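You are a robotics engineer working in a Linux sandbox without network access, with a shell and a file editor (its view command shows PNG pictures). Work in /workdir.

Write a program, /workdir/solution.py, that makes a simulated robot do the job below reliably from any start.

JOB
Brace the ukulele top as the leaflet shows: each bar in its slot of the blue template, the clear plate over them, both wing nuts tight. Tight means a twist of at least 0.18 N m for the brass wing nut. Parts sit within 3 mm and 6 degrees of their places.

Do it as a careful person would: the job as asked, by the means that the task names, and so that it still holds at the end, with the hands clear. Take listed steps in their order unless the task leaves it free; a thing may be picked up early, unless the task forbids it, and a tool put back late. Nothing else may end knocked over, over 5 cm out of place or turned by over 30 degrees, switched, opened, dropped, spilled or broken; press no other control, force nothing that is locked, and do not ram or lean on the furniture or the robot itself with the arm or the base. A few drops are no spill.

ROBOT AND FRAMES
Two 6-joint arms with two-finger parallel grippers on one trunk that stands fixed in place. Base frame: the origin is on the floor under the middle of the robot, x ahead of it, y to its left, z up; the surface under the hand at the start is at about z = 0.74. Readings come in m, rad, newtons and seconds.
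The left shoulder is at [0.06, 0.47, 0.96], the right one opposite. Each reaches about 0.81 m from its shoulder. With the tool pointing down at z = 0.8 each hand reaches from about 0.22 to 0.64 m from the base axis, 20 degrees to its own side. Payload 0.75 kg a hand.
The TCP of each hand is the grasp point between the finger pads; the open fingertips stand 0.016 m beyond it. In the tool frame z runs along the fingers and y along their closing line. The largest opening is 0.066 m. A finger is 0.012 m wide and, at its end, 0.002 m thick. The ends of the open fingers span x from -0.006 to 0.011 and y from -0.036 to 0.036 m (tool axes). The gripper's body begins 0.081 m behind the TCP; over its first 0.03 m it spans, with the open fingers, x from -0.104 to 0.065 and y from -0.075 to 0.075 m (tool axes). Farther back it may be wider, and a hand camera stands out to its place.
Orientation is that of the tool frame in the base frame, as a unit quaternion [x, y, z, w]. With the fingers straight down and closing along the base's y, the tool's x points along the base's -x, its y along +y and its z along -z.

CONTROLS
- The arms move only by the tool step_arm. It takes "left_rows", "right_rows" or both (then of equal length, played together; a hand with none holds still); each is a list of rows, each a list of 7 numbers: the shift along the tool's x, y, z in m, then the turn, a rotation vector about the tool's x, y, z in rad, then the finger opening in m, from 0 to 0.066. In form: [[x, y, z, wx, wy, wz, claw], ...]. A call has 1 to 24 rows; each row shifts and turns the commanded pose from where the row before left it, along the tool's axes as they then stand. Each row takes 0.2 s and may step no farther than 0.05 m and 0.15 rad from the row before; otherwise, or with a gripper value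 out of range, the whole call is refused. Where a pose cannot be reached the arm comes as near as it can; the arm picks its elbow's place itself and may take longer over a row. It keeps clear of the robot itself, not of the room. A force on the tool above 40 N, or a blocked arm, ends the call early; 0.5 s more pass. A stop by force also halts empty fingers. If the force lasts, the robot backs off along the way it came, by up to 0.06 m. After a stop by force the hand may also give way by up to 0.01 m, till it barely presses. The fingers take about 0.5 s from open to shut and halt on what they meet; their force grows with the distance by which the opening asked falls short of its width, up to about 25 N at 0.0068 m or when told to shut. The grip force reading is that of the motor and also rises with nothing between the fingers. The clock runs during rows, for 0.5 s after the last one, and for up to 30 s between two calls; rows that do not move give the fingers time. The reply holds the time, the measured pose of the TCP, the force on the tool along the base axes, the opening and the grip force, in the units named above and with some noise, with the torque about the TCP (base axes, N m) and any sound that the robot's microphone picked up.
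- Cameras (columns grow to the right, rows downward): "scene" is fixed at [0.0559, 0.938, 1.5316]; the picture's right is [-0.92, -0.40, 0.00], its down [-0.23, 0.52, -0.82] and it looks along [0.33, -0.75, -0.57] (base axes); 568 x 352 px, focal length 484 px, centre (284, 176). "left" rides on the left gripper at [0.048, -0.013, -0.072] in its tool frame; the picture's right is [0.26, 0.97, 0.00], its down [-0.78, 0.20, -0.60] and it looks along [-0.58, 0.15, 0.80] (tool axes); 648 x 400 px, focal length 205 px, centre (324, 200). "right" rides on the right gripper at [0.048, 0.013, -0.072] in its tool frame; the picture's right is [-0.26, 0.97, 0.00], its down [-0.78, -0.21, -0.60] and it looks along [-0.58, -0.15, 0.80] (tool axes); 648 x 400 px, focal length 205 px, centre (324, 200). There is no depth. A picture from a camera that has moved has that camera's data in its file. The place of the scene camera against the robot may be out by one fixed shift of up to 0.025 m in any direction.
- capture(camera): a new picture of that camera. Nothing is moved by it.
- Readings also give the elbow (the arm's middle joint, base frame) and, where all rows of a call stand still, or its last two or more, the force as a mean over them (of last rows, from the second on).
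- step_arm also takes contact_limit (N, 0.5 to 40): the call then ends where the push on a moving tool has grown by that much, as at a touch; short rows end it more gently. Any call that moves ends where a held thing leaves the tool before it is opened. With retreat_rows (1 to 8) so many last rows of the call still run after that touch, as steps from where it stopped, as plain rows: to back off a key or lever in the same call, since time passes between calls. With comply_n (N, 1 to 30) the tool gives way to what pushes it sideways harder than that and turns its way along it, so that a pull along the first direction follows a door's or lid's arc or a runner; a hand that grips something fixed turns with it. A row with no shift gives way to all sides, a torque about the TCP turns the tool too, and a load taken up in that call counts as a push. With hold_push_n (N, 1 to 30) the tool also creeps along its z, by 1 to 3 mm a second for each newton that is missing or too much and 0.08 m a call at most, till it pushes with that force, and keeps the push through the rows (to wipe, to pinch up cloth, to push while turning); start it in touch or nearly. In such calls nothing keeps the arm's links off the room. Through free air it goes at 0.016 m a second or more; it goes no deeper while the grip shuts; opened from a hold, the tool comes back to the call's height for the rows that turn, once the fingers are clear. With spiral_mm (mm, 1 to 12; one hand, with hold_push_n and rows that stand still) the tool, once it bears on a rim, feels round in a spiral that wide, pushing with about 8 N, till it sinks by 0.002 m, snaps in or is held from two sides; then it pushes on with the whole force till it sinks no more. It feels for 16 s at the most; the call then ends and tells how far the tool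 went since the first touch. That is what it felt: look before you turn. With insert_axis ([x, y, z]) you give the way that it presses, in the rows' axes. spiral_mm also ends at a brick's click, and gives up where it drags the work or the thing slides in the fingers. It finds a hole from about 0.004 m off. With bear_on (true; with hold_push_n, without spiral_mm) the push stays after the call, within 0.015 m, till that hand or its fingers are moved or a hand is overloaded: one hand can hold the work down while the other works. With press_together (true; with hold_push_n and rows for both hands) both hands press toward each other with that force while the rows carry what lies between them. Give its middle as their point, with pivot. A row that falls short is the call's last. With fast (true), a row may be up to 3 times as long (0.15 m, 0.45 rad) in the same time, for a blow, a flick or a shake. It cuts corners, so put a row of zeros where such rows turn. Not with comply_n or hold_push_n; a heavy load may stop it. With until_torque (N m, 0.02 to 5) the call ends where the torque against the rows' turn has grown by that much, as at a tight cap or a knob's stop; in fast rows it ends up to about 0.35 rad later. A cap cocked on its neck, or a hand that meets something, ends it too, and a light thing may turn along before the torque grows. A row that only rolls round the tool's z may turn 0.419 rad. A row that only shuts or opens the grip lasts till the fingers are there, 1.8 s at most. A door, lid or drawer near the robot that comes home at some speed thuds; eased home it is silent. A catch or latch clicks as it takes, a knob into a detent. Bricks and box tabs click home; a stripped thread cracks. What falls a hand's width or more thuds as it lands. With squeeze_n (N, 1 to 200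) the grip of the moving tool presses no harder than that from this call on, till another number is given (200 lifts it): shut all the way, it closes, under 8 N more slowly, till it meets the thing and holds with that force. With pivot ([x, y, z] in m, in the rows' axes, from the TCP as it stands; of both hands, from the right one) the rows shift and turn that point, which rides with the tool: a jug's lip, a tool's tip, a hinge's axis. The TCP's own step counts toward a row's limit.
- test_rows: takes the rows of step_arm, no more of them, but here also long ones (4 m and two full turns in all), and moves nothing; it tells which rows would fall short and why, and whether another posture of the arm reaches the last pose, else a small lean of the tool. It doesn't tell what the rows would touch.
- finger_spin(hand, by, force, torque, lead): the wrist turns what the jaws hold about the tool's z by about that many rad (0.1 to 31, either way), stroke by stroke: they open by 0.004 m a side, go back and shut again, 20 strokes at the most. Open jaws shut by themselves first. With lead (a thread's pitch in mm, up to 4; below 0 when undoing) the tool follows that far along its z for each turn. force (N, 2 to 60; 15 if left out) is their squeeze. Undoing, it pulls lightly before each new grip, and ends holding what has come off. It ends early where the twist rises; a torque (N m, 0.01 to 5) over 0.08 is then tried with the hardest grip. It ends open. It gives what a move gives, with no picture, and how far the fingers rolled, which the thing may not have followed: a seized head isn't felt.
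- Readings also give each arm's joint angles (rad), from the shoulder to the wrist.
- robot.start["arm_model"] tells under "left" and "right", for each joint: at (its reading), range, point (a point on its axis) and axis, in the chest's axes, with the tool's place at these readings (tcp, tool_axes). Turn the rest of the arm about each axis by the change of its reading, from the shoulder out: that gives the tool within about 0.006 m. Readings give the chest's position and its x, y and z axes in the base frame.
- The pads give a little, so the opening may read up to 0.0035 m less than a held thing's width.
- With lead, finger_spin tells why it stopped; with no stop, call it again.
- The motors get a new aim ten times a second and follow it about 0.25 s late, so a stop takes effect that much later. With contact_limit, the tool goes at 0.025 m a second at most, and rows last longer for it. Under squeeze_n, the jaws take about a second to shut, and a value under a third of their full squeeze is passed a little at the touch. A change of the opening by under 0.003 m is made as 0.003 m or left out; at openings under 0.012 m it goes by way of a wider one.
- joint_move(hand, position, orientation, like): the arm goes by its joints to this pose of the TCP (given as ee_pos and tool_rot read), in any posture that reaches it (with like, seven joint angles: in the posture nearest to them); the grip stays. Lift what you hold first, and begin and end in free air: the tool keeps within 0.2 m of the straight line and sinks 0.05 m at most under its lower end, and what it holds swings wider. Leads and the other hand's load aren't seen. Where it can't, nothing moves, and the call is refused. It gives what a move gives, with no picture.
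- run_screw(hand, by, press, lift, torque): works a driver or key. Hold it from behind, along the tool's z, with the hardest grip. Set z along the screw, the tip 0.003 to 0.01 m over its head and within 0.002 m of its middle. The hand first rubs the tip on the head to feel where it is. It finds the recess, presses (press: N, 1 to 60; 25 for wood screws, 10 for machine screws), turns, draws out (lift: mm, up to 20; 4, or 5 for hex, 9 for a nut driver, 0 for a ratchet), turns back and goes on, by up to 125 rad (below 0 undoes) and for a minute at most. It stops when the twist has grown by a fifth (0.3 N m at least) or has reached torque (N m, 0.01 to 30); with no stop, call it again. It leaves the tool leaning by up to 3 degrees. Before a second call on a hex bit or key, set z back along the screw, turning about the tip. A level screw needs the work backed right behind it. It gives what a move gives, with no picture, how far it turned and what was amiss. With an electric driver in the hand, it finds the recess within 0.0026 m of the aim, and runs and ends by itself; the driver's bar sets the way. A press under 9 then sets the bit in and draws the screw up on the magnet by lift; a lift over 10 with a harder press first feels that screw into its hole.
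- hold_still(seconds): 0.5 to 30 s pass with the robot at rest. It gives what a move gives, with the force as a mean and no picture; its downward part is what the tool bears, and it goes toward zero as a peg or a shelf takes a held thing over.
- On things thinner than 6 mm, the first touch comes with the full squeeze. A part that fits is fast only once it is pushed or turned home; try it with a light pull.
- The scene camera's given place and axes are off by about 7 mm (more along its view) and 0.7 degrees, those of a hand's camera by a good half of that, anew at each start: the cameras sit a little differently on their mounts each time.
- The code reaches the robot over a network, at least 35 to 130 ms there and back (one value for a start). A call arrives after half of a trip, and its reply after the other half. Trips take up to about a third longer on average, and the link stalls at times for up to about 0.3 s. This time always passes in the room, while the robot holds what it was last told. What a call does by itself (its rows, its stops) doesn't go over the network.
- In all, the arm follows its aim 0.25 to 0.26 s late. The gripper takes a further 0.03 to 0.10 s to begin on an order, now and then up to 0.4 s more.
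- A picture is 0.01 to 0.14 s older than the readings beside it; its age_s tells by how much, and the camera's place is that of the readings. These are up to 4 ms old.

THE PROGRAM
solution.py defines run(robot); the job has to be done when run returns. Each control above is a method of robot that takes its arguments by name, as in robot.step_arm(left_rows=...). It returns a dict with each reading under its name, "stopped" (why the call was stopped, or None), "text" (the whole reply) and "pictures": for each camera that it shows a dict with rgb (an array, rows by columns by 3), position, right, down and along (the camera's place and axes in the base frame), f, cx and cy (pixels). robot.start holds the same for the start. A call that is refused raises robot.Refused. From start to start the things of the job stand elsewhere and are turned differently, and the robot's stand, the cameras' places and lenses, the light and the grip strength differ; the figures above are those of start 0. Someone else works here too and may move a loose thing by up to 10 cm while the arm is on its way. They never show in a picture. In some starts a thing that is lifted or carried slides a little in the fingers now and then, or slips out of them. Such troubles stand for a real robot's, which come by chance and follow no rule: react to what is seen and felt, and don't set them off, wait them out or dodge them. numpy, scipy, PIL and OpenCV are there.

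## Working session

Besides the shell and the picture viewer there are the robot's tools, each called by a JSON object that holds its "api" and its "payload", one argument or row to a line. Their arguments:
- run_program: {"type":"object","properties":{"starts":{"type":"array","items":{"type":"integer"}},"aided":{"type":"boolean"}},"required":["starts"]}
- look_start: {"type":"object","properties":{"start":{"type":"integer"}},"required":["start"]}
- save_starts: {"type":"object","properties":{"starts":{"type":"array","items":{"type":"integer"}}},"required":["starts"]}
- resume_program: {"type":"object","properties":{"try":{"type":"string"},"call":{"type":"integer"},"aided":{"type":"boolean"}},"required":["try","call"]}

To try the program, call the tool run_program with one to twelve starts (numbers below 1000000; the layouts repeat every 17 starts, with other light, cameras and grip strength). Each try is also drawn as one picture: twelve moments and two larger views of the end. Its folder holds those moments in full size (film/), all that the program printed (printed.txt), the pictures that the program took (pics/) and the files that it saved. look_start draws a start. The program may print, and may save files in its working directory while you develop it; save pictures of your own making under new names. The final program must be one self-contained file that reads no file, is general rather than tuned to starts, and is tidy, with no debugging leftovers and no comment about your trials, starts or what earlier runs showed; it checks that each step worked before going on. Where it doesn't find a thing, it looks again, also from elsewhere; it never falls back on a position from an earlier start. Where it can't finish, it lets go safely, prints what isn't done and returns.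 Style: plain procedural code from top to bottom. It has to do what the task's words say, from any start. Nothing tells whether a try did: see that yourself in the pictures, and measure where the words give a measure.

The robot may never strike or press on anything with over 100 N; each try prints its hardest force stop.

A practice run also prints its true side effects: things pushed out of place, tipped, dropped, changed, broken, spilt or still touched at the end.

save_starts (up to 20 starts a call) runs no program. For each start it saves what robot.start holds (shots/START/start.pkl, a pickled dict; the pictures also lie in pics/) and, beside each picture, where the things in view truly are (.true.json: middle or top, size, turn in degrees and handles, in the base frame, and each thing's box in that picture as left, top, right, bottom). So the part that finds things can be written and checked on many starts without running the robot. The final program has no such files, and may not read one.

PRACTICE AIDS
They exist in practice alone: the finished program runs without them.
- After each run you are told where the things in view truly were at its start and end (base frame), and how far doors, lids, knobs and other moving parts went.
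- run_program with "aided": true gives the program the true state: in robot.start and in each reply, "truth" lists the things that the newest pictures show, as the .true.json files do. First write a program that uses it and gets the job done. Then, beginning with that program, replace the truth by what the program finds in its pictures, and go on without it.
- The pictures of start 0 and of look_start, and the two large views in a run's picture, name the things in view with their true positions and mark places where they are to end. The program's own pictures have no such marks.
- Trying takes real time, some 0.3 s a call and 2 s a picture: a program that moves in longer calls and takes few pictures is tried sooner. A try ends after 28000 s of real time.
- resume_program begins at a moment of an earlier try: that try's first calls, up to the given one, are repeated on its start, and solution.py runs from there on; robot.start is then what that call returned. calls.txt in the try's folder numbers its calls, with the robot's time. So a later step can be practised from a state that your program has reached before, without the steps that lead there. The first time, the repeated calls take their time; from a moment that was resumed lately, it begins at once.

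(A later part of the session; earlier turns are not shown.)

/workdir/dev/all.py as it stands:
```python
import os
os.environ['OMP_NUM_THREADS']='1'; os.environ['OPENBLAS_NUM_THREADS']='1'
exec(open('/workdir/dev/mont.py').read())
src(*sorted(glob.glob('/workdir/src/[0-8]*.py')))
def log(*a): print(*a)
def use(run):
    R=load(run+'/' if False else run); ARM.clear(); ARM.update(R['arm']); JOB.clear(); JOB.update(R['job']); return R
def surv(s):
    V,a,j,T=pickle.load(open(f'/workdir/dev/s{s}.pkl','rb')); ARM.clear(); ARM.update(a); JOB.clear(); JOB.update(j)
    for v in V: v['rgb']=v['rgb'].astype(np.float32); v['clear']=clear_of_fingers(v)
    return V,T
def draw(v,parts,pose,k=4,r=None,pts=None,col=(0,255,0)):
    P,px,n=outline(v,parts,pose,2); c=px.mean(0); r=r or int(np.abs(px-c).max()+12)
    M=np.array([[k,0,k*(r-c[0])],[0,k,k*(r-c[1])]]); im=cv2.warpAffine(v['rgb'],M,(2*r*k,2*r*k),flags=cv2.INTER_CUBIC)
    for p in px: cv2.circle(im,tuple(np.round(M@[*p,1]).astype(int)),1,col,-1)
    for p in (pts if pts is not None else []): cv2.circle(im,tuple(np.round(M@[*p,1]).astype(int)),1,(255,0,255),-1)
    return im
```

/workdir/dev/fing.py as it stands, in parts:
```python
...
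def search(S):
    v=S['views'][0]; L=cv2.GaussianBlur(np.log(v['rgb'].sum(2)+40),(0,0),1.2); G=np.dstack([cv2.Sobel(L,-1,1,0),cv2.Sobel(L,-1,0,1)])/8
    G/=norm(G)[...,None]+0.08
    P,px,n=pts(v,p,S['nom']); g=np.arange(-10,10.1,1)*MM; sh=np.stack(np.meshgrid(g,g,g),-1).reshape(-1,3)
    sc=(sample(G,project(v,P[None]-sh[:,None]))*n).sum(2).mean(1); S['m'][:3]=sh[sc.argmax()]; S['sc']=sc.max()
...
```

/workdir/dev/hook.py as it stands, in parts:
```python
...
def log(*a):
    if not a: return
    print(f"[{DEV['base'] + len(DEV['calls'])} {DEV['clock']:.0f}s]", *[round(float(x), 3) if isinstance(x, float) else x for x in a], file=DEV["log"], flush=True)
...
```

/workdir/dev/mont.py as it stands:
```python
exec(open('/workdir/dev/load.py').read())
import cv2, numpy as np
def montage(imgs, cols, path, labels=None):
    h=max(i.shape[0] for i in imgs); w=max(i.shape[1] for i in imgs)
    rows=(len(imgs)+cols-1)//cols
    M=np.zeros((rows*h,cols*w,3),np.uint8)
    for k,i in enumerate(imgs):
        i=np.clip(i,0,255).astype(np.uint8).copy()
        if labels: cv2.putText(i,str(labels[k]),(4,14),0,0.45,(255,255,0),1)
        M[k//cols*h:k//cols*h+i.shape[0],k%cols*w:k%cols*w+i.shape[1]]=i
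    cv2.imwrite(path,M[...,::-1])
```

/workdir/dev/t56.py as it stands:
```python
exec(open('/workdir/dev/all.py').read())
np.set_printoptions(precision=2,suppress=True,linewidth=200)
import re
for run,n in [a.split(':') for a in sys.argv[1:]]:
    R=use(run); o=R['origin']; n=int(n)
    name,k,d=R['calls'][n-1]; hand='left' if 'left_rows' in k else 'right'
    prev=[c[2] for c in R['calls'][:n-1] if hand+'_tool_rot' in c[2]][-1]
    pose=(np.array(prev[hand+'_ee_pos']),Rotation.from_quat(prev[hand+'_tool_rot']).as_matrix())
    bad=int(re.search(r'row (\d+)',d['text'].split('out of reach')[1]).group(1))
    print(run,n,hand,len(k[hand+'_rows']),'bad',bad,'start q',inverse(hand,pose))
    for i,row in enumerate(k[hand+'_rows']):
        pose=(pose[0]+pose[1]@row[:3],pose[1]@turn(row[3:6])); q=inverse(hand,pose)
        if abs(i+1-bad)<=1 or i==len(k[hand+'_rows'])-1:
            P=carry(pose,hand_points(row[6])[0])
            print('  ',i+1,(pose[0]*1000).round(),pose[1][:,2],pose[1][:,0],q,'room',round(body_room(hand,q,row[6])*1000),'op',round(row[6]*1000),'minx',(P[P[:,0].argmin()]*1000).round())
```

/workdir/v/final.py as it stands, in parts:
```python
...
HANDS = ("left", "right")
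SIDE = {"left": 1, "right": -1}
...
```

```bash
cd /workdir; F='calib|candidate|stops so far| down |twist|stroke'
grep -v -E "$F" runs/026_start74/log.txt | sed -n '/STEP slot 5/,$p' | cut -c1-330 | head -24; echo; grep -E "TEXT|SETBACK|plan short cross" runs/026_start71/log.txt | grep -v "stops so far" | cut -c1-330 | head
```

```text
[294 706s] STEP slot 5
[299 720s] study short brace (-92.2,214.0,11.9 y72.3 p-0.1 r-0.4) 0.92 (-92,214,13 y-108 T0)
[299 720s] plan short brace 1.293 left (-5.3,-1.7,13.5 y-0.9 p6.9 r-172.9) 24.532 8.5
[299 720s]   detour 78 -7.0 (-86.9,209.8,79.4 y150.5 p-8.6 r-180.0) (-92.3,208.4,62.0 y71.4 p6.9 r-172.9) [38.99 33.82]
[300 735s] TEXT step_arm left hand out of reach, approached as far as the arm can: row 5 (row 5: the arm would meet the robot's body; short by 0.002 m and 0.122 rad)
[300 735s] SETBACK slot 5 the left arm stopped: out of reach
[308 750s] study short brace (-92.1,213.9,12.4 y72.3 p0.2 r-0.5) 0.882 (-92,214,13 y-108 T0)
[308 750s] plan short brace 1.331 left (0.6,-1.6,13.4 y180.0 p0.0 r173.0) 24.532 8.5
[308 750s]   detour 72 -6.458 (-86.7,210.1,79.4 y150.6 p-8.6 r-180.0) (-90.3,214.0,61.9 y-107.7 p0.0 r173.0) [39.08 33.81]
[309 770s] TEXT step_arm left hand out of reach, approached as far as the arm can: row 23 (row 23: the arm would meet the robot's body; short by 0.014 m and 0.0 rad)
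[309 770s] SETBACK slot 5 the left arm stopped: out of reach
[317 786s] study short brace (-92.3,213.9,12.5 y72.4 p-0.0 r-0.0) 0.854 (-92,214,13 y-108 T0)
[317 786s] plan short brace 1.337 left (-3.4,-1.6,13.4 y0.0 p0.0 r-173.0) 24.532 8.5
[317 786s]   detour 76 -6.899 (-86.6,210.0,79.4 y150.6 p-8.6 r-180.0) (-91.7,210.2,61.9 y72.4 p0.0 r-173.0) [39.04 33.81]
[318 802s] TEXT step_arm left hand out of reach, approached as far as the arm can: row 6 (row 6: the arm would meet the robot's body; short by 0.002 m and 0.105 rad)
[318 802s] SETBACK slot 5 the left arm stopped: out of reach
[326 817s] study short brace (-92.2,213.9,12.2 y72.2 p-0.4 r-0.3) 0.894 (-92,214,13 y-108 T0)
[326 817s] plan short brace 1.498 left (-4.2,-1.8,14.3 y0.9 p-6.9 r-172.9) 24.532 8.5
[326 817s]   detour 40 -3.256 (-86.7,210.1,79.4 y150.5 p-8.6 r-180.0) (-91.8,209.4,62.8 y73.0 p-6.9 r-172.9) [39.1  33.83]
[327 829s] TEXT step_arm left hand out of reach, approached as far as the arm can: row 16 (row 16: the arm would meet the robot's body; short by 0.003 m and 0.0 rad)
[327 829s] SETBACK slot 5 the left arm stopped: out of reach
[335 846s] study short brace (-92.3,214.0,12.4 y72.5 p-0.1 r-0.1) 0.875 (-92,214,13 y-108 T0)
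[335 846s] plan short brace 1.609 left (-0.2,-1.7,13.5 y-179.1 p6.9 r172.9) 24.532 8.5
[335 846s]   detour 40 -3.28 (-86.6,210.1,79.4 y150.6 p-8.6 r-180.0) (-90.8,213.4,62.0 y-106.7 p6.9 r172.9) [39.13 33.83]

[103 269s] plan short cross bar 5.659 left (-7.3,-5.3,11.0 y-6.7 p12.3 r-151.3) 30.05 7.283
[104 285s] TEXT step_arm left hand out of reach, approached as far as the arm can: row 19 (row 19: the arm would meet the robot's body; short by 0.009 m and 0.0 rad)
[104 285s] SETBACK slot 1 the left arm stopped: out of reach
[112 299s] plan short cross bar 7.765 left (-17.0,-6.4,16.0 y173.3 p-12.3 r151.3) 24.05 3.633
[113 315s] TEXT step_arm left hand out of reach, approached as far as the arm can: row 21 (row 21: the arm would meet the robot's body; short by 0.02 m and 0.0 rad)
[113 315s] SETBACK slot 1 the left arm stopped: out of reach
[121 328s] plan short cross bar 8.232 left (-17.3,-5.5,14.2 y-10.2 p18.4 r-150.3) 20.05 3.633
[608 1337s] TEXT step_arm stopped in row 16 (left hand): the torque grew by the amount asked; the commanded pose is now the measured one
[649 1401s] TEXT step_arm stopped in row 8 (right hand): the torque grew by the amount asked; the commanded pose is now the measured one
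```

```bash
cd /workdir; grep -E "twist|TEXT|bears|stroke" runs/026_start76/log.txt | sed -n '/659 1415s. MARK/,$p' | cut -c1-150 | head -48; python3 dev/t56.py 026_start74:300 026_start74:309 026_start74:327 026_start71:104 026_start71:113
```

```text
[659 1415s] MARK nut bears
[660 1417s]   twist 0.2 -0.942 12.9
[661 1418s]   twist 0.3 -0.866 12.9
[662 1419s]   twist 0.34 -0.85 12.9
[663 1420s]   twist 0.31 -0.826 12.9
[664 1420s]   twist 0.32 -0.813 12.9
[665 1421s]   twist 0.2 -0.784 12.9
[666 1423s]   twist 0.34 -0.71 12.9
[667 1423s]   twist 0.35 -0.693 12.9
[668 1424s]   twist 0.34 -0.677 12.9
[669 1425s]   twist 0.32 -0.653 12.9
[670 1426s]   twist 0.34 -0.639 12.9
[671 1426s]   twist 0.37 -0.616 12.9
[672 1427s]   twist 0.4 -0.602 12.9
[673 1428s]   twist 0.3 -0.572 12.9
[674 1429s]   twist 0.4 -0.562 12.9
[675 1430s]   twist 0.42 -0.539 12.9
[676 1430s]   twist 0.41 -0.522 12.9
[677 1431s]   twist 0.38 -0.496 12.9
[678 1432s]   twist 0.39 -0.476 12.9
[679 1433s]   twist 0.33 -0.457 12.9
[680 1434s]   twist 0.37 -0.435 12.9
[681 1434s]   twist 0.38 -0.417 12.9
[682 1435s]   twist 0.44 -0.393 12.9
[683 1436s]   twist 0.39 -0.377 12.9
[684 1437s]   twist 0.48 -0.363 12.9
[685 1438s] TEXT step_arm left hand out of reach, approached as far as the arm can: row 1 (row 1: the arm can't take that pose from this posture; shor
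[704 1476s]   stroke 0 True 12.9 [-0.68  0.69 -3.32] [-0.14 -0.11  0.1 ]
[709 1484s] TEXT step_arm stopped in row 3 (left hand): the torque grew by the amount asked; the commanded pose is now the measured one
[709 1484s]   stroke 1 False 12.9 [-0.53  0.65 -1.09] [0.1  0.17 0.01]
[709 1484s] MARK nut bears
[710 1485s]   twist 0.44 -1.773 12.9
[711 1486s]   twist 0.51 -1.759 12.9
[712 1488s] TEXT step_arm left hand out of reach, approached as far as the arm can: row 1 (row 1: the arm can't take that pose from this posture; shor
[727 1516s]   stroke 0 True 12.9 [-1.66 -0.62 -1.98] [-0.1  -0.13  0.16]
[733 1526s] TEXT step_arm stopped in row 3 (left hand): the torque grew by the amount asked; the commanded pose is now the measured one
[733 1526s]   stroke 1 False 12.9 [ 0.22 -0.29  0.25] [-0.15 -0.05  0.03]
[733 1526s] MARK nut bears
[734 1527s]   twist 0.48 -1.798 12.9
[735 1529s] TEXT step_arm left hand out of reach, approached as far as the arm can: row 1 (row 1: the arm can't take that pose from this posture; shor
[752 1561s]   stroke 0 True 13.6 [ 0.3   0.39 -2.44] [-0.17 -0.2   0.12]
[758 1571s] TEXT step_arm stopped in row 5 (left hand): the torque grew by the amount asked; the commanded pose is now the measured one
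[758 1571s]   stroke 1 False 12.9 [ 2.53  0.9  -1.66] [-0.12 -0.09 -0.06]
[758 1571s] MARK nut bears
[759 1572s]   twist 0.27 -1.429 12.9
[760 1573s]   twist 0.31 -1.415 12.9
[761 1574s]   twist 0.29 -1.391 13.3
[762 1575s]   twist 0.31 -1.372 13.3
026_start74 300 left 14 bad 5 start q [-0.98  1.34  2.27  0.09  0.48 -0.57]
   4 [226. 239. 817.] [ 0.08 -0.06 -1.  ] [-0.67  0.73 -0.09] [-0.97  1.29  2.21  0.06  0.57 -0.19] room 12 op 25 minx [151. 223. 915.]
   5 [226. 238. 816.] [ 0.06 -0.04 -1.  ] [-0.59  0.81 -0.07] [-0.97  1.28  2.19  0.05  0.59 -0.07] room 11 op 25 minx [150. 229. 914.]
   6 [225. 238. 814.] [ 0.04 -0.02 -1.  ] [-0.49  0.87 -0.04] [-0.97  1.26  2.17  0.04  0.62  0.05] room 10 op 25 minx [151. 235. 913.]
   14 [220. 236. 804.] [-0.09  0.1  -0.99] [0.29 0.95 0.07] [-0.96  1.14  2.05 -0.02  0.8   0.91] room 8 op 25 minx [159. 221. 890.]
026_start74 309 left 24 bad 23 start q [-0.98  1.35  2.27  0.09  0.48 -0.57]
   22 [230. 241. 827.] [-0.12 -0.01 -0.99] [-0.28 -0.96  0.04] [-0.86  1.24  2.08 -0.14  0.81 -2.05] room 26 op 25 minx [171. 230. 916.]
   23 [220. 244. 803.] [-0.12 -0.01 -0.99] [-0.27 -0.96  0.04] [-0.88  1.19  2.13 -0.15  0.71 -2.06] room 9 op 25 minx [161. 234. 892.]
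   24 [220. 244. 803.] [-0.12 -0.01 -0.99] [-0.27 -0.96  0.04] [-0.88  1.19  2.13 -0.15  0.71 -2.06] room 9 op 25 minx [161. 234. 892.]
026_start74 327 left 18 bad 16 start q [-0.98  1.35  2.27  0.1   0.48 -0.59]
   15 [223. 237. 835.] [-0.14 -0.13 -0.98] [ 0.26  0.95 -0.16] [-0.82  1.3   2.14 -0.29  0.75  1.23] room 23 op 25 minx [166. 241. 925.]
   16 [221. 240. 819.] [-0.15 -0.12 -0.98] [ 0.25  0.95 -0.16] [-0.82  1.26  2.16 -0.3   0.69  1.25] room 16 op 25 minx [165. 243. 909.]
   17 [221. 241. 805.] [-0.14 -0.12 -0.98] [ 0.25  0.96 -0.16] [-0.82  1.21  2.17 -0.32  0.64  1.27] room 12 op 25 minx [165. 243. 895.]
   18 [221. 241. 805.] [-0.14 -0.12 -0.98] [ 0.25  0.96 -0.16] [-0.82  1.21  2.17 -0.32  0.64  1.27] room 12 op 25 minx [165. 243. 895.]
026_start71 104 left 20 bad 19 start q [-0.11  1.42  2.39  0.01  0.76 -0.05]
   18 [226. 443. 818.] [-0.39  0.21 -0.9 ] [0.19 0.97 0.15] [-0.28  1.26  2.27  0.12  1.02  1.37] room 17 op 30 minx [195. 407. 914.]
   19 [211. 444. 796.] [-0.39  0.21 -0.9 ] [0.19 0.97 0.15] [-0.29  1.2   2.33  0.12  0.9   1.35] room 2 op 30 minx [180. 409. 892.]
   20 [211. 444. 796.] [-0.39  0.21 -0.9 ] [0.19 0.97 0.15] [-0.29  1.2   2.33  0.12  0.9   1.35] room 2 op 30 minx [180. 409. 892.]
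026_start71 113 left 22 bad 21 start q [-0.13  1.44  2.39  0.01  0.77 -0.06]
   20 [217. 435. 828.] [-0.37  0.22 -0.9 ] [-0.19 -0.97 -0.16] [-0.33  1.32  2.3   0.1   1.03 -1.81] room 8 op 24 minx [183. 395. 922.]
   21 [209. 435. 804.] [-0.37  0.22 -0.9 ] [-0.19 -0.97 -0.16] [-0.34  1.25  2.34  0.1   0.92 -1.83] room 0 op 24 minx [175. 395. 898.]
   22 [209. 435. 804.] [-0.37  0.22 -0.9 ] [-0.19 -0.97 -0.16] [-0.34  1.25  2.34  0.1   0.92 -1.83] room 0 op 24 minx [175. 395. 898.]
```

```bash
cd /workdir; F='calib|candidate|stops so far| down |twist|stroke'
grep -v -E "$F" runs/026_start79/log.txt | sed -n '/STEP slot 6/,$p' | cut -c1-260 | head -36
```

```text
[324 751s] STEP slot 6
[328 761s] study short brace (-106.0,299.5,12.0 y18.9 p-1.4 r-45.7) 0.513 (-106,299,13 y-162 T14)
[332 772s] study short brace (-106.2,300.6,9.7 y16.3 p-3.1 r-107.7) 0.534 (-106,299,13 y-162 T14)
[332 772s] plan short brace 11.144 left (-16.3,-13.2,-1.6 y-6.9 p-0.9 r-83.1) 29.756 5.5
[334 797s] refine short brace (-107.5,301.8,8.2 y18.3 p-3.0 r-107.5) 0.47 [-1.26  1.16 -1.47] (-106,299,13 y-162 T14)
[340 809s] gap short brace 5.9 [0.2  0.28 1.39] [ 1.3 -1.1  1.8]
[342 811s]   slid? 0.348 [   0.58    0.12    8.17   23.22 -265.02  -22.84]
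[342 811s] grip short brace 0.525 [  0.2   -1.45   0.69 -33.74 -15.66 -26.07] (-107.7,303.6,48.8 y19.8 p-3.9 r-102.6) (-107,303,54 y-161 T11)
[342 811s] held short brace inf
[342 811s] spot short brace inf None
[342 811s] MARK before hand-over
[342 811s] meeting 4.364 (-78.0,19.6,153.9 y174.8 p26.5 r-26.6) (24.2,0.0,11.0 y180.0 p42.0 r180.0) (-17.0,-12.2,-1.5 y-7.7 p-1.5 r-88.1)
[345 826s]   slid? 0.275 [  4.19   0.23   3.4    8.39  -0.77 -12.78]
[345 826s] grip short brace 0.277 [ 2.36 -0.42 -0.18 33.72  2.94 -7.86] (-83.9,20.6,150.1 y175.1 p27.7 r-25.6) (-81,25,149 y-7 T68)
[348 834s] offered 0.539 (-81.9,19.2,149.1 y174.8 p27.4 r-27.1) (-78.5,20.7,151.0 y173.2 p28.6 r-25.5) (-81,24,150 y-7 T69)
[348 834s] MARK offered
[351 839s] gap short brace 0.0 [-2.33 -1.01 -1.33] [0.4 0.  1.8]
[355 850s] SETBACK slot 6 the other hand missed the short brace
[356 851s] held short brace inf
[356 851s] spot short brace inf None
[356 851s] MARK before hand-over
[356 851s] meeting 4.364 (-78.0,19.6,153.9 y174.8 p26.5 r-26.6) (24.2,0.0,11.0 y180.0 p42.0 r180.0) (-17.0,-12.2,-1.5 y-7.7 p-1.5 r-88.1)
[358 857s]   slid? 0.319 [  4.45   0.49   2.34 -23.16 533.25 -20.38]
[358 857s] grip short brace 0.324 [ 1.61 -0.19  0.28 29.07  4.12 -7.22] (-84.2,18.4,148.3 y174.7 p28.3 r-25.5) (-81,24,148 y-10 T70)
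[361 866s] offered 0.547 (-82.7,18.4,147.4 y174.7 p27.7 r-27.1) (-80.8,21.7,149.1 y176.1 p26.9 r-27.7) (-81,24,148 y-10 T70)
[361 866s] MARK offered
[365 872s] gap short brace 0.0 [-3.21 -0.09 -1.53] [-4.2 -7.   1. ]
[369 883s] SETBACK slot 6 the other hand missed the short brace
[370 884s] held short brace inf
[370 884s] spot short brace inf None
[370 884s] MARK before hand-over
[370 884s] meeting 4.364 (-78.0,19.6,153.9 y174.8 p26.5 r-26.6) (24.2,0.0,11.0 y180.0 p42.0 r180.0) (-17.0,-12.2,-1.5 y-7.7 p-1.5 r-88.1)
[372 890s]   slid? 0.285 [  4.01   0.32   1.13 -46.44 432.73 -21.81]
[372 890s] grip short brace 0.283 [ 1.97 -0.21 -0.44 45.61  8.84  3.84] (-83.5,19.8,147.8 y174.2 p27.9 r-24.3) (-80,25,147 y-11 T71)
[375 898s] offered 0.503 (-82.1,19.0,146.7 y174.7 p27.7 r-27.1) (-78.2,21.4,148.9 y174.9 p27.6 r-26.9) (-80,24,148 y-11 T71)
[375 898s] MARK offered
```

```bash
cd /workdir; cat > dev/t59.py <<'E'
exec(open('/workdir/dev/all.py').read())
np.set_printoptions(precision=2,suppress=True,linewidth=220)
R=use(sys.argv[1]); hand=sys.argv[2]; o=R['origin']
for n in range(int(sys.argv[3]),int(sys.argv[4])+1):
    name,k,d=R['calls'][n-1]
    if hand+'_ee_pos' not in d: continue
    rows=np.array(k.get(hand+'_rows',[[0]*7]))
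    nut=[(x['yaw'],np.round((np.array(x['centre'])-o)*1000)) for x in d.get('truth') or [] if x['name']=='brass wing nut' and 'size' in x and (x['centre'][1]-o[1])*SIDE[hand]>0]
    print(n,name[:5],len(rows),'sum',(rows[:,:6].sum(0)*1000).round(),'op',round(rows[-1,6]*1000),'|',np.array(d[hand+'_joint angles']),'gap',round(d[hand+'_finger_gap']*1000,1),'T',np.array(d[hand+'_torque']),'F',np.array(d[hand+'_ft_force']).round(),nut if name=='capture' else '')
E
python3 dev/t59.py 026_start76 left 657 661;python3 dev/t59.py 026_start76 left 683 690; python3 dev/t59.py 026_start76 left 701 713
```

```text
657 step_ 7 sum [-0.  0. -0. -0.  0.  6.] op 44 | [0.89 0.69 0.   1.38 0.01 1.13 1.84] gap 44.1 T [0.1  0.14 0.08] F [ 1. -2.  3.] 
658 step_ 1 sum [0. 0. 0. 0. 0. 0.] op 0 | [0.89 0.69 0.   1.38 0.01 1.13 1.84] gap 12.9 T [ 0.08 -0.05 -0.03] F [0. 0. 6.] 
659 step_ 17 sum [  -0.    1.   -1.    1.    0. 3143.] op 0 | [0.89 0.69 0.   1.38 0.01 1.12 0.98] gap 12.9 T [-0.18 -0.09 -0.11] F [-4.  4. -1.] 
660 step_ 4 sum [ -5.  -4. -13.  17. -14.  81.] op 0 | [0.9  0.69 0.   1.38 0.01 1.13 0.94] gap 12.9 T [-0.12 -0.05  0.2 ] F [-3.  2. -9.] 
661 step_ 4 sum [ 0.  0.  0.  0.  0. 80.] op 0 | [0.89 0.69 0.   1.37 0.   1.13 0.87] gap 12.9 T [-0.07 -0.03  0.3 ] F [-4.  4. -9.] 
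683 step_ 1 sum [ 0.  0.  0.  0.  0. 20.] op 0 | [0.89 0.69 0.   1.36 0.01 1.14 0.38] gap 12.9 T [ 0.07 -0.24  0.39] F [-1. -1. -8.] 
684 step_ 1 sum [ 0.  0.  0.  0.  0. 20.] op 0 | [0.89 0.69 0.   1.36 0.   1.14 0.36] gap 12.9 T [0.08 0.16 0.48] F [ 1. -2. -9.] 
685 step_ 2 sum [0. 0. 0. 0. 0. 0.] op 44 | [0.89 0.69 0.   1.36 0.   1.14 0.36] gap 44.1 T [0.12 0.11 0.02] F [ 3. -2.  0.] 
686 step_ 2 sum [0. 0. 0. 0. 0. 0.] op 52 | [0.89 0.69 0.   1.36 0.   1.14 0.36] gap 52.2 T [0.1  0.11 0.01] F [ 1. -2. -0.] 
687 step_ 6 sum [ -6.  -0. -61.  11. -34.  -2.] op 52 | [0.89 0.62 0.   1.28 0.   1.28 0.36] gap 52.2 T [-0.14 -0.11  0.03] F [ 1. -1. -5.] 
688 step_ 16 sum [ 193.  329. -129.   10.   25. -516.] op 52 | [ 0.16 -0.38  0.    2.09  0.01  1.45  0.15] gap 52.2 T [ 0.04 -0.19  0.02] F [ 6. -1.  2.] 
689 joint 1 sum [0 0 0 0 0 0] op 0 | [ 0.15 -0.37  0.    2.1  -0.    1.45  0.14] gap 52.2 T [-0.06  0.23  0.05] F [-0. -1.  2.] 
690 step_ 24 sum [-210. -267.   54. -190.  481.  898.] op 66 | [ 0.9   1.03  0.    0.56 -0.02  2.11 -0.02] gap 66.1 T [-0.19 -0.06 -0.01] F [-10.  12.  -1.] 
701 step_ 2 sum [-0. -1.  0. -3.  4.  1.] op 27 | [0.88 0.7  0.   1.38 0.   1.12 0.83] gap 26.9 T [-0.16 -0.13 -0.02] F [-5.  7.  4.] 
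702 step_ 2 sum [-1. -1. -1.  3. -1.  1.] op 27 | [0.88 0.7  0.   1.37 0.   1.13 0.83] gap 26.9 T [-0.15 -0.12 -0.03] F [-6.  8.  2.] 
703 step_ 1 sum [0. 0. 0. 0. 0. 0.] op 0 | [0.89 0.7  0.   1.36 0.01 1.13 0.83] gap 13.6 T [-0.25 -0.21  0.  ] F [-6.  7.  1.] 
704 step_ 12 sum [   1.    2.    1.    0.   -3. 2126.] op 0 | [ 0.88  0.7   0.    1.37  0.01  1.12 -1.28] gap 12.9 T [-0.14 -0.11  0.1 ] F [-4.  3.  1.] 
705 step_ 1 sum [0. 0. 0. 0. 0. 0.] op 44 | [ 0.89  0.7   0.    1.37  0.    1.13 -1.28] gap 44.1 T [ 0.11  0.14 -0.01] F [-1.  2.  0.] 
706 step_ 8 sum [    0.     0.     0.     0.     0. -3148.] op 44 | [0.91 0.7  0.   1.37 0.01 1.11 1.83] gap 43.7 T [ 0.04 -0.03 -0.12] F [-0. -7.  4.] 
707 step_ 7 sum [-0.  0. -0. -0.  0.  6.] op 44 | [0.88 0.69 0.   1.38 0.01 1.11 1.84] gap 44.1 T [0.13 0.16 0.04] F [ 2. -1.  2.] 
708 step_ 1 sum [0. 0. 0. 0. 0. 0.] op 0 | [0.88 0.69 0.   1.38 0.01 1.11 1.84] gap 12.9 T [ 0.   -0.1  -0.04] F [ 0. -1.  6.] 
709 step_ 17 sum [   0.   -1.   -1.   -5.   -1. 3140.] op 0 | [0.88 0.7  0.   1.37 0.01 1.12 1.8 ] gap 12.9 T [0.1  0.17 0.01] F [ 2. -2.  2.] 
710 step_ 4 sum [  1.  -5. -10.  21.   6.  78.] op 0 | [0.88 0.7  0.   1.37 0.01 1.12 1.77] gap 12.9 T [0.06 0.1  0.44] F [-2.  2. -7.] 
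711 step_ 1 sum [ 0.  0.  0.  0.  0. 20.] op 0 | [0.88 0.7  0.   1.37 0.01 1.12 1.76] gap 12.9 T [0.27 0.18 0.51] F [ 2. -2. -7.] 
712 step_ 2 sum [0. 0. 0. 0. 0. 0.] op 44 | [0.88 0.7  0.   1.37 0.01 1.12 1.77] gap 44.1 T [-0.15 -0.07  0.03] F [-4.  5. -1.] 
713 step_ 2 sum [0. 0. 0. 0. 0. 0.] op 52 | [0.88 0.7  0.   1.37 0.01 1.12 1.77] gap 52.2 T [-0.14 -0.04  0.04] F [-1.  2.  1.] 
```

```bash
cd /workdir; cat > dev/t60.py <<'E'
import sys,re,glob
for f in sorted(glob.glob(f'/workdir/runs/{sys.argv[1]}*/log.txt')):
    out=[];cur=None
    for l in open(f):
        if 'STEP' in l and ('tight' in l or 'snug' in l): out.append('\n   '+l.split('STEP')[1].strip()+':')
        if 'nut seen' in l and out:
            m=re.search(r'\((-?\d+),(-?\d+),(\d+) y(-?\d+) T',l); out.append(f'[z{m.group(3)} y{m.group(4)} x{m.group(1)}]' if m else '[?]')
        if 'stroke' in l: cur=l.split('stroke')[1].split()[:2]
        if 'nut bears' in l or 'nut snug' in l: out.append(f'stroke {cur}'); tw=[]
        if 'twist' in l:
            t,q=map(float,l.split('twist')[1].split()[:2]); tw.append(q)
            if len(tw)<4 or len(tw)%4==0 or t>=.45: out.append(f'{t:.2f}@{(q-tw[0])*57.3:.0f}')
    print(f.split('/')[-2],' '.join(out))
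E
python3 dev/t60.py 026
```

```text
026_start68 
   right snug: [z65 y134 x0] stroke ['11', 'True'] 
   left tight: [z64 y-45 x1] stroke ['12', 'False'] 0.13@0 0.19@4 0.20@9 0.26@13 0.31@21 0.34@26 0.37@30 0.39@34 0.48@38 [z58 y-126 x2] 
   right tight: [z59 y168 x0] stroke ['1', 'False'] 0.21@0 0.23@5 0.27@9 0.24@10 0.32@18 0.38@22 0.50@24 [z59 y112 x-2]
026_start69 
   right snug: [z65 y70 x3] stroke ['11', 'True'] 
   left tight: [z64 y-45 x1] stroke ['12', 'False'] 0.23@0 0.25@4 0.30@5 0.21@7 0.27@14 0.37@19 0.45@23 [z58 y-110 x-1] 
   right tight: [z59 y162 x2] stroke ['1', 'False'] 0.26@0 0.28@1 0.27@2 0.31@3 0.31@8 0.36@12 0.39@16 0.50@20 [z59 y140 x3]
026_start70 
   right snug: [z65 y45 x-1] stroke ['11', 'True'] 
   left tight: [z64 y91 x-3] stroke ['12', 'False'] 0.25@0 0.22@1 0.29@5 0.34@6 0.39@11 0.39@15 0.45@19 [z58 y1 x-4] 
   right tight: [z59 y172 x-2] stroke ['1', 'False'] 0.16@0 0.27@4 0.22@5 0.29@9 0.28@14 0.36@18 0.40@23 0.47@27 [z59 y122 x-3]
026_start71 
   right snug: [z65 y0 x0] stroke ['9', 'True'] 
   left tight: [z64 y135 x0] stroke ['12', 'False'] 0.21@0 0.31@4 0.37@5 0.41@6 0.30@10 0.39@14 0.47@17 [z58 y104 x1] 
   right tight: [z60 y8 x0] stroke ['1', 'False'] 0.24@0 0.24@4 0.26@9 0.25@10 0.24@25 0.30@36 0.25@41 0.28@49 0.28@54 0.27@58 0.30@63 0.27@67 0.31@72 0.24@76 0.28@84 0.38@89 0.32@94 0.32@98 0.31@103 0.32@107 0.35@112 0.33@116 0.36@121 0.34@126 0.31@130 0.35@135 0.38@139 0.39@144 0.37@148 0.45@149 [z59 y168 x-6]
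026_start74 
026_start75 
   right snug: [z65 y-28 x0] stroke ['11', 'True'] 
   left tight: [z64 y-136 x1] stroke ['12', 'False'] 0.27@0 0.24@1 0.30@6 0.29@7 0.36@11 0.34@15 0.41@20 0.40@24 0.45@25 [z58 y150 x-1] 
   right tight: [z59 y-13 x-1] stroke ['1', 'False'] 0.13@0 0.19@4 0.25@9 0.26@10 0.26@18 0.48@21 [z59 y-50 x-5]
026_start76 
   right snug: [z65 y-136 x-1] stroke ['11', 'True'] 
   left tight: [z64 y-90 x0] stroke ['13', 'False'] 0.20@0 0.30@4 0.34@5 0.31@7 0.35@14 0.37@19 0.42@23 0.33@28 0.39@32 0.48@33 [z58 y175 x6] stroke ['1', 'False'] 0.44@0 0.51@1 [z58 y76 x7] stroke ['1', 'False'] 0.48@0 [z58 y76 x9] stroke ['1', 'False'] 0.27@0 0.31@1 0.29@2 0.31@3 0.42@7 0.48@8 [z58 y57 x11] stroke ['0', 'False'] 0.44@0 0.51@1 [z58 y57 x11] stroke ['0', 'False'] 0.29@0 0.32@1 0.33@2 0.32@4 0.43@8 0.49@8
026_start77 
   right snug: [z65 y-135 x0] stroke ['11', 'True'] 
   left tight: [z64 y-135 x0] stroke ['12', 'False'] 0.13@0 0.24@4 0.17@9 0.20@14 0.28@21 0.27@26 0.43@30 0.42@34 0.48@38 [z58 y138 x0] 
   right tight: [z59 y-22 x0] stroke ['1', 'False'] 0.39@0 0.47@1 [z59 y155 x-2]
026_start79 
026_start80 
   right snug: [z65 y134 x0] stroke ['10', 'True'] 
   left tight: [z64 y-46 x0] stroke ['12', 'False'] 0.13@0 0.20@4 0.43@7 0.43@8 0.48@9 [z59 y-38 x-1] 
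   right tight: [z60 y0 x-1] stroke ['1', 'False'] 0.24@0 0.20@5 0.19@9 0.23@14 0.25@25 0.22@30 0.30@41 0.22@49 0.36@57 0.32@61 0.32@66 0.35@70 0.35@75 0.32@80 0.29@85 0.37@89 0.33@94 0.36@98 0.38@103 0.37@107 0.33@112 0.35@116 0.39@121 0.36@125 0.40@130 0.46@132 [z59 y-165 x-3]
026_start83 
   right snug: [z65 y-31 x1] stroke ['11', 'True'] 
   left tight: [z64 y-92 x1] stroke ['13', 'False'] 0.14@0 0.18@4 0.20@9 0.26@13 0.35@24 0.40@29 0.33@33 0.46@37 [z58 y-166 x1] 
   right tight: [z59 y-8 x0] stroke ['1', 'False'] 0.30@0 0.29@1 0.32@2 0.32@3 0.32@7 0.34@12 0.37@16 0.47@17 [z59 y-58 x0]
026_start84 
   right snug: [z65 y-89 x1] stroke ['11', 'True'] 
   left tight: [z64 y44 x1] stroke ['12', 'False'] 0.22@0 0.30@4 0.31@5 0.33@6 0.32@11 0.34@15 0.39@19 0.38@24 0.47@28 [z58 y-30 x5] 
   right tight: [z59 y-6 x-2] stroke ['0', 'False'] 0.36@0 0.34@1 0.32@2 0.33@3 0.33@8 0.37@12 0.44@16 0.47@19 [z59 y-26 x-3]
```

```bash
cd /workdir; cat > dev/t61.py <<'E'
exec(open('/workdir/dev/all.py').read())
import glob
for f in sorted(glob.glob(f'/workdir/runs/{sys.argv[1]}*')):
    R=use(f.split('/')[-1]); o=R['origin']; out=[]
    last={h:None for h in HANDS}; turned={h:[] for h in HANDS}; q={h:0 for h in HANDS}; shut={h:False for h in HANDS}
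    for n,(name,k,d) in enumerate(R['calls'],1):
        for h in HANDS:
            if h+'_joint angles' in d:
                a=-SIDE[h]*d[h+'_joint angles'][6]; g=12e-3<d[h+'_finger_gap']<17e-3
                if g and not shut[h]: turned[h].append(0)
                if g and shut[h]: turned[h][-1]+=np.degrees(a-q[h])
                q[h],shut[h]=a,g
            nut=[x for x in d.get('truth') or [] if x['name']=='brass wing nut' and 'size' in x and abs(x['centre'][1]-o[1]-SIDE[h]*.146)<.012 and abs(x['centre'][0]-o[0])<.015 and x['centre'][2]<.807] if name=='capture' else []
            if nut and not shut[h]:
                y=nut[0]['yaw']
                if last[h] is not None and (turned[h] or abs((y-last[h]+180)%360-180)>2):
                    t=sum(turned[h]); dy=(last[h]-y)
                    out.append(f"   {n} {h} strokes {np.round(turned[h][-3:]).astype(int).tolist()} n={len(turned[h])} nut turned {dy%360:.0f} slip {(t-dy+180)%360-180:.0f} z {nut[0]['centre'][2]:.4f}")
                last[h]=y; turned[h]=[]
    print(f.split('/')[-1]); print('\n'.join(out))
E
python3 dev/t61.py 026
```

```text
026_start68
   520 right strokes [45] n=1 nut turned 0 slip 45 z 0.8050
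   629 right strokes [179, 180, 179] n=12 nut turned 326 slip 16 z 0.7990
   734 left strokes [179, 180, 211] n=13 nut turned 81 slip 22 z 0.7980
   771 right strokes [24, 68] n=2 nut turned 56 slip 36 z 0.7990
026_start69
   499 right strokes [-2] n=1 nut turned 0 slip -2 z 0.8050
   519 right strokes [141] n=1 nut turned 0 slip 141 z 0.8050
   629 right strokes [179, 180, 180] n=12 nut turned 268 slip 18 z 0.7990
   724 left strokes [180, 179, 201] n=13 nut turned 65 slip 22 z 0.7980
   770 right strokes [22, 26] n=2 nut turned 22 slip 26 z 0.7990
026_start70
   617 right strokes [179, 180, 180] n=12 nut turned 233 slip 17 z 0.7990
   707 left strokes [180, 180, 101] n=13 nut turned 90 slip 21 z 0.7980
   757 right strokes [22, 55] n=2 nut turned 50 slip 27 z 0.7990
026_start71
   543 right strokes [180, 179, 180] n=10 nut turned 352 slip 19 z 0.8000
   627 left strokes [179, 180, 172] n=13 nut turned 31 slip 22 z 0.7980
   759 right strokes [22, 212] n=2 nut turned 200 slip 34 z 0.7990
026_start74

026_start75
   513 right strokes [52] n=1 nut turned 0 slip 52 z 0.8050
   633 right strokes [179, 179, 180] n=12 nut turned 346 slip 13 z 0.7990
   733 left strokes [180, 179, 120] n=13 nut turned 74 slip 24 z 0.7980
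   769 right strokes [23, 42] n=2 nut turned 37 slip 28 z 0.7990
026_start76
   499 right strokes [196] n=1 nut turned 0 slip -164 z 0.8050
   577 right strokes [179, 179, 179] n=12 nut turned 237 slip 16 z 0.7990
   692 left strokes [179, 179, 85] n=14 nut turned 95 slip 20 z 0.7980
   719 left strokes [121, 4] n=2 nut turned 99 slip 26 z 0.7980
   742 left strokes [23, 2] n=2 nut turned 0 slip 25 z 0.7980
   774 left strokes [22, 32] n=2 nut turned 19 slip 34 z 0.7980
   774 right strokes [] n=0 nut turned 355 slip 5 z 0.7990
   795 left strokes [28] n=1 nut turned 0 slip 28 z 0.7980
026_start77
   418 right strokes [-1] n=1 nut turned 0 slip -1 z 0.8050
   437 right strokes [-84] n=1 nut turned 0 slip -84 z 0.8050
   548 right strokes [180, 180, 179] n=12 nut turned 247 slip 3 z 0.7990
   643 left strokes [179, 180, 143] n=13 nut turned 87 slip 20 z 0.7980
   674 right strokes [186, 25] n=2 nut turned 183 slip 27 z 0.7990
026_start79

026_start80
   401 right strokes [-46] n=1 nut turned 0 slip -46 z 0.8050
   504 right strokes [179, 180, 180] n=11 nut turned 134 slip 15 z 0.8000
   578 left strokes [180, 179, 139] n=13 nut turned 352 slip 22 z 0.7990
   693 right strokes [20, 172] n=2 nut turned 165 slip 27 z 0.7990
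026_start83
   421 right strokes [32] n=1 nut turned 0 slip 32 z 0.8050
   531 right strokes [180, 179, 180] n=12 nut turned 337 slip 18 z 0.7990
   634 left strokes [179, 179, 76] n=14 nut turned 74 slip 21 z 0.7980
   675 right strokes [23, 52] n=2 nut turned 50 slip 26 z 0.7990
026_start84
   564 right strokes [-1] n=1 nut turned 0 slip -1 z 0.8050
   706 right strokes [179, 179, 180] n=12 nut turned 276 slip 17 z 0.7990
   812 left strokes [179, 179, 132] n=13 nut turned 74 slip 19 z 0.7980
   851 right strokes [41] n=1 nut turned 20 slip 21 z 0.7990
```

```bash
cd /workdir; python3 - <<'E'
import sys; sys.argv=['x']
exec(open('/workdir/dev/all.py').read())
R=use('026_start76')
for n in (578,692,719,742,774,795):
    d=R['calls'][n-1][2]
    print(n,[{k:v for k,v in x.items() if k not in('box','size')} for x in d['truth'] if 'nut' in x['name'] or 'plate' in x['name']])
print(R['calls'][684][2]['text'])
E
python3 dev/t59.py 026_start71 right 636 655 | cut -c1-170
```

```text
578 [{'name': 'clear clamping plate', 'centre': [0.362, -0.064, 0.795], 'yaw': -90.0, 'tilt': 0, 'foot_top_z': [0.782, 0.808]}, {'name': 'brass wing nut', 'centre': [0.361, -0.211, 0.799], 'yaw': -13.0, 'tilt': 0, 'foot_top_z': [0.791, 0.808]}, {'name': 'brass wing nut', 'centre': [0.363, 0.081, 0.804], 'yaw': -90.0, 'tilt': 0, 'foot_top_z': [0.796, 0.813]}]
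692 [{'name': 'clear clamping plate', 'centre': [0.366, -0.064, 0.795], 'yaw': -91.0, 'tilt': 0, 'foot_top_z': [0.782, 0.809]}, {'name': 'brass wing nut', 'centre': [0.361, -0.21, 0.799], 'yaw': -15.0, 'tilt': 0, 'foot_top_z': [0.791, 0.808]}, {'name': 'brass wing nut', 'centre': [0.369, 0.082, 0.798], 'yaw': 175.0, 'tilt': 0, 'foot_top_z': [0.79, 0.807]}]
719 [{'name': 'clear clamping plate', 'centre': [0.366, -0.063, 0.795], 'yaw': -92.0, 'tilt': 0, 'foot_top_z': [0.782, 0.809]}, {'name': 'brass wing nut', 'centre': [0.362, -0.209, 0.799], 'yaw': -14.0, 'tilt': 0, 'foot_top_z': [0.791, 0.808]}, {'name': 'brass wing nut', 'centre': [0.37, 0.083, 0.798], 'yaw': 76.0, 'tilt': 0, 'foot_top_z': [0.79, 0.807]}]
742 [{'name': 'clear clamping plate', 'centre': [0.367, -0.063, 0.795], 'yaw': -92.0, 'tilt': 0, 'foot_top_z': [0.782, 0.809]}, {'name': 'brass wing nut', 'centre': [0.361, -0.21, 0.799], 'yaw': -14.0, 'tilt': 0, 'foot_top_z': [0.791, 0.808]}, {'name': 'brass wing nut', 'centre': [0.372, 0.082, 0.798], 'yaw': 76.0, 'tilt': 0, 'foot_top_z': [0.79, 0.807]}]
774 [{'name': 'clear clamping plate', 'centre': [0.368, -0.063, 0.795], 'yaw': -93.0, 'tilt': 0, 'foot_top_z': [0.782, 0.809]}, {'name': 'brass wing nut', 'centre': [0.361, -0.21, 0.799], 'yaw': -9.0, 'tilt': 0, 'foot_top_z': [0.791, 0.808]}, {'name': 'brass wing nut', 'centre': [0.374, 0.082, 0.798], 'yaw': 57.0, 'tilt': 0, 'foot_top_z': [0.79, 0.807]}]
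795 [{'name': 'clear clamping plate', 'centre': [0.368, -0.063, 0.795], 'yaw': -93.0, 'tilt': 0, 'foot_top_z': [0.782, 0.809]}, {'name': 'brass wing nut', 'centre': [0.361, -0.21, 0.799], 'yaw': -10.0, 'tilt': 0, 'foot_top_z': [0.791, 0.808]}, {'name': 'brass wing nut', 'centre': [0.374, 0.082, 0.798], 'yaw': 57.0, 'tilt': 0, 'foot_top_z': [0.79, 0.807]}]
clock: 1438.2
left_ee_pos: [0.3714, 0.0876, 0.8144]
left_tool_rot: [0.257, 0.966, 0.013, -0.02]
left_ft_force: [2.6, -2.1, 0.3]
left_mean force: [0.13, -0.7, -1.7]
left_torque: [0.12, 0.11, 0.02]
left_finger_gap: 0.0441
left_gripper_force: 0.0
left_joint angles: [0.887, 0.691, 0.0, 1.363, 0.003, 1.136, 0.363]
left_elbow: [0.21, 0.2862, 1.153]
left hand out of reach, approached as far as the arm can: row 1 (row 1: the arm can't take that pose from this posture; short by 0.0 m and 0.052 rad)
right_ee_pos: [0.2534, -0.4446, 0.9977]
right_tool_rot: [0.001, 1.0, 0.004, 0.013]
right_ft_force: [-0.1, 0.2, 0.0]
right_mean force: [-0.02, 0.19, -0.21]
right_torque: [0.01, -0.01, 0.02]
right_finger_gap: 0.0437
right_gripper_force: 0.1
right_joint angles: [0.127, -0.55, 0.0, 2.286, 0.003, 1.379, 0.129]
right_elbow: [-0.0451, -0.4839, 1.2469]
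left joints allow a turn about the tool's z of: [3.316, -2.618]
chest position: [0.0002, -0.0, 0.9599]
chest axes: [[1.0, 0.0, 0.0], [0.0, 1.0, 0.0], [0.0, 0.0, 1.0]]
637 step_ 7 sum [ 3. -2. 29. 17. 14. -3.] op 27 | [ 1.08  0.74  0.    1.23 -0.01  1.15  0.89] gap 27.1 T [-0.2   0.08  0.02] F [1. 1. 3.] 
638 step_ 7 sum [-1.  0. -2. -0. -3.  2.] op 27 | [ 1.08  0.74  0.    1.23 -0.02  1.14  0.89] gap 27.1 T [-0.2   0.04  0.01] F [1. 2. 2.] 
639 step_ 7 sum [-0. -0. -0.  2.  3.  3.] op 27 | [ 1.08  0.75  0.    1.22 -0.01  1.15  0.9 ] gap 27.1 T [-0.15  0.03  0.04] F [-1. -0.  2.] 
640 step_ 6 sum [ 0. -1. 18. -1. -0. -1.] op 27 | [ 1.08  0.78  0.    1.23 -0.01  1.12  0.9 ] gap 27.1 T [-0.16  0.06  0.02] F [-0.  1.  3.] 
641 step_ 2 sum [ 0. -1.  1. -0.  0. -1.] op 27 | [ 1.08  0.78  0.    1.23 -0.01  1.11  0.9 ] gap 27.1 T [-0.2   0.07 -0.02] F [2. 2. 2.] 
642 step_ 1 sum [0. 0. 0. 0. 0. 0.] op 0 | [ 1.08  0.78  0.    1.23 -0.01  1.11  0.9 ] gap 14.1 T [-0.22  0.08  0.03] F [2. 3. 6.] 
643 step_ 3 sum [ -0.   1.  -1.   0.  -0. 404.] op 0 | [ 1.08  0.78  0.    1.23 -0.01  1.11  1.29] gap 13.0 T [ 0.13 -0.12  0.09] F [-4. -7.  2.] 
644 step_ 1 sum [0. 0. 0. 0. 0. 0.] op 44 | [ 1.08  0.78  0.    1.23 -0.01  1.11  1.3 ] gap 44.1 T [ 0.1  -0.13  0.05] F [-3. -5.  2.] 
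645 step_ 8 sum [    0.     0.     0.     0.     0. -3148.] op 44 | [ 1.07  0.78  0.    1.23 -0.02  1.11 -1.84] gap 43.9 T [ 0.   -0.15 -0.02] F [-0. -3.  2.] 
646 step_ 7 sum [-0.  0. -0. -0.  0.  6.] op 44 | [ 1.08  0.78  0.    1.22 -0.02  1.12 -1.84] gap 44.1 T [-0.18  0.03  0.08] F [1. 2. 3.] 
647 step_ 7 sum [-1.  2.  1. -0. -4.  1.] op 44 | [ 1.08  0.77  0.    1.23 -0.02  1.11 -1.84] gap 44.1 T [-0.19  0.06  0.05] F [0. 1. 2.] 
648 step_ 1 sum [0. 0. 0. 0. 0. 0.] op 0 | [ 1.08  0.77  0.    1.23 -0.02  1.11 -1.84] gap 13.0 T [-0.26  0.08 -0.02] F [2. 3. 8.] 
649 step_ 17 sum [   0.   -0.   -0.    1.   -1. 3142.] op 0 | [ 1.08  0.77  0.    1.23 -0.01  1.11 -0.79] gap 13.2 T [ 0.19 -0.09 -0.05] F [-2. -2. -1.] 
650 step_ 4 sum [  1.  -3. -16.  13. -21.  88.] op 0 | [ 1.08  0.77  0.    1.24 -0.    1.11 -0.74] gap 13.2 T [ 0.21 -0.18  0.24] F [  3.   7. -10.] 
651 step_ 4 sum [ 0.  0.  0.  0.  0. 80.] op 0 | [ 1.08  0.77  0.    1.24  0.    1.1  -0.67] gap 13.2 T [-0.09  0.04  0.24] F [ 6. 13. -8.] 
652 step_ 4 sum [ 0.  0.  0.  0.  0. 80.] op 0 | [ 1.08  0.77  0.    1.25  0.    1.1  -0.59] gap 13.2 T [-0.1  -0.02  0.26] F [  7.  14. -10.] 
653 step_ 1 sum [ 0.  0.  0.  0.  0. 20.] op 0 | [ 1.08  0.77  0.    1.25  0.    1.1  -0.57] gap 13.2 T [-0.15  0.06  0.25] F [ 6. 14. -7.] 
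654 step_ 1 sum [ 0.  0.  0.  0.  0. 20.] op 0 | [ 1.08  0.77  0.    1.25  0.    1.1  -0.55] gap 13.2 T [-0.06 -0.08  0.24] F [ 5. 10. -9.] 
655 step_ 4 sum [ 0.  0.  0.  0.  0. 80.] op 0 | [ 1.08  0.76  0.    1.25  0.    1.1  -0.46] gap 13.2 T [-0.14  0.03  0.22] F [ 6. 14. -8.] 
```

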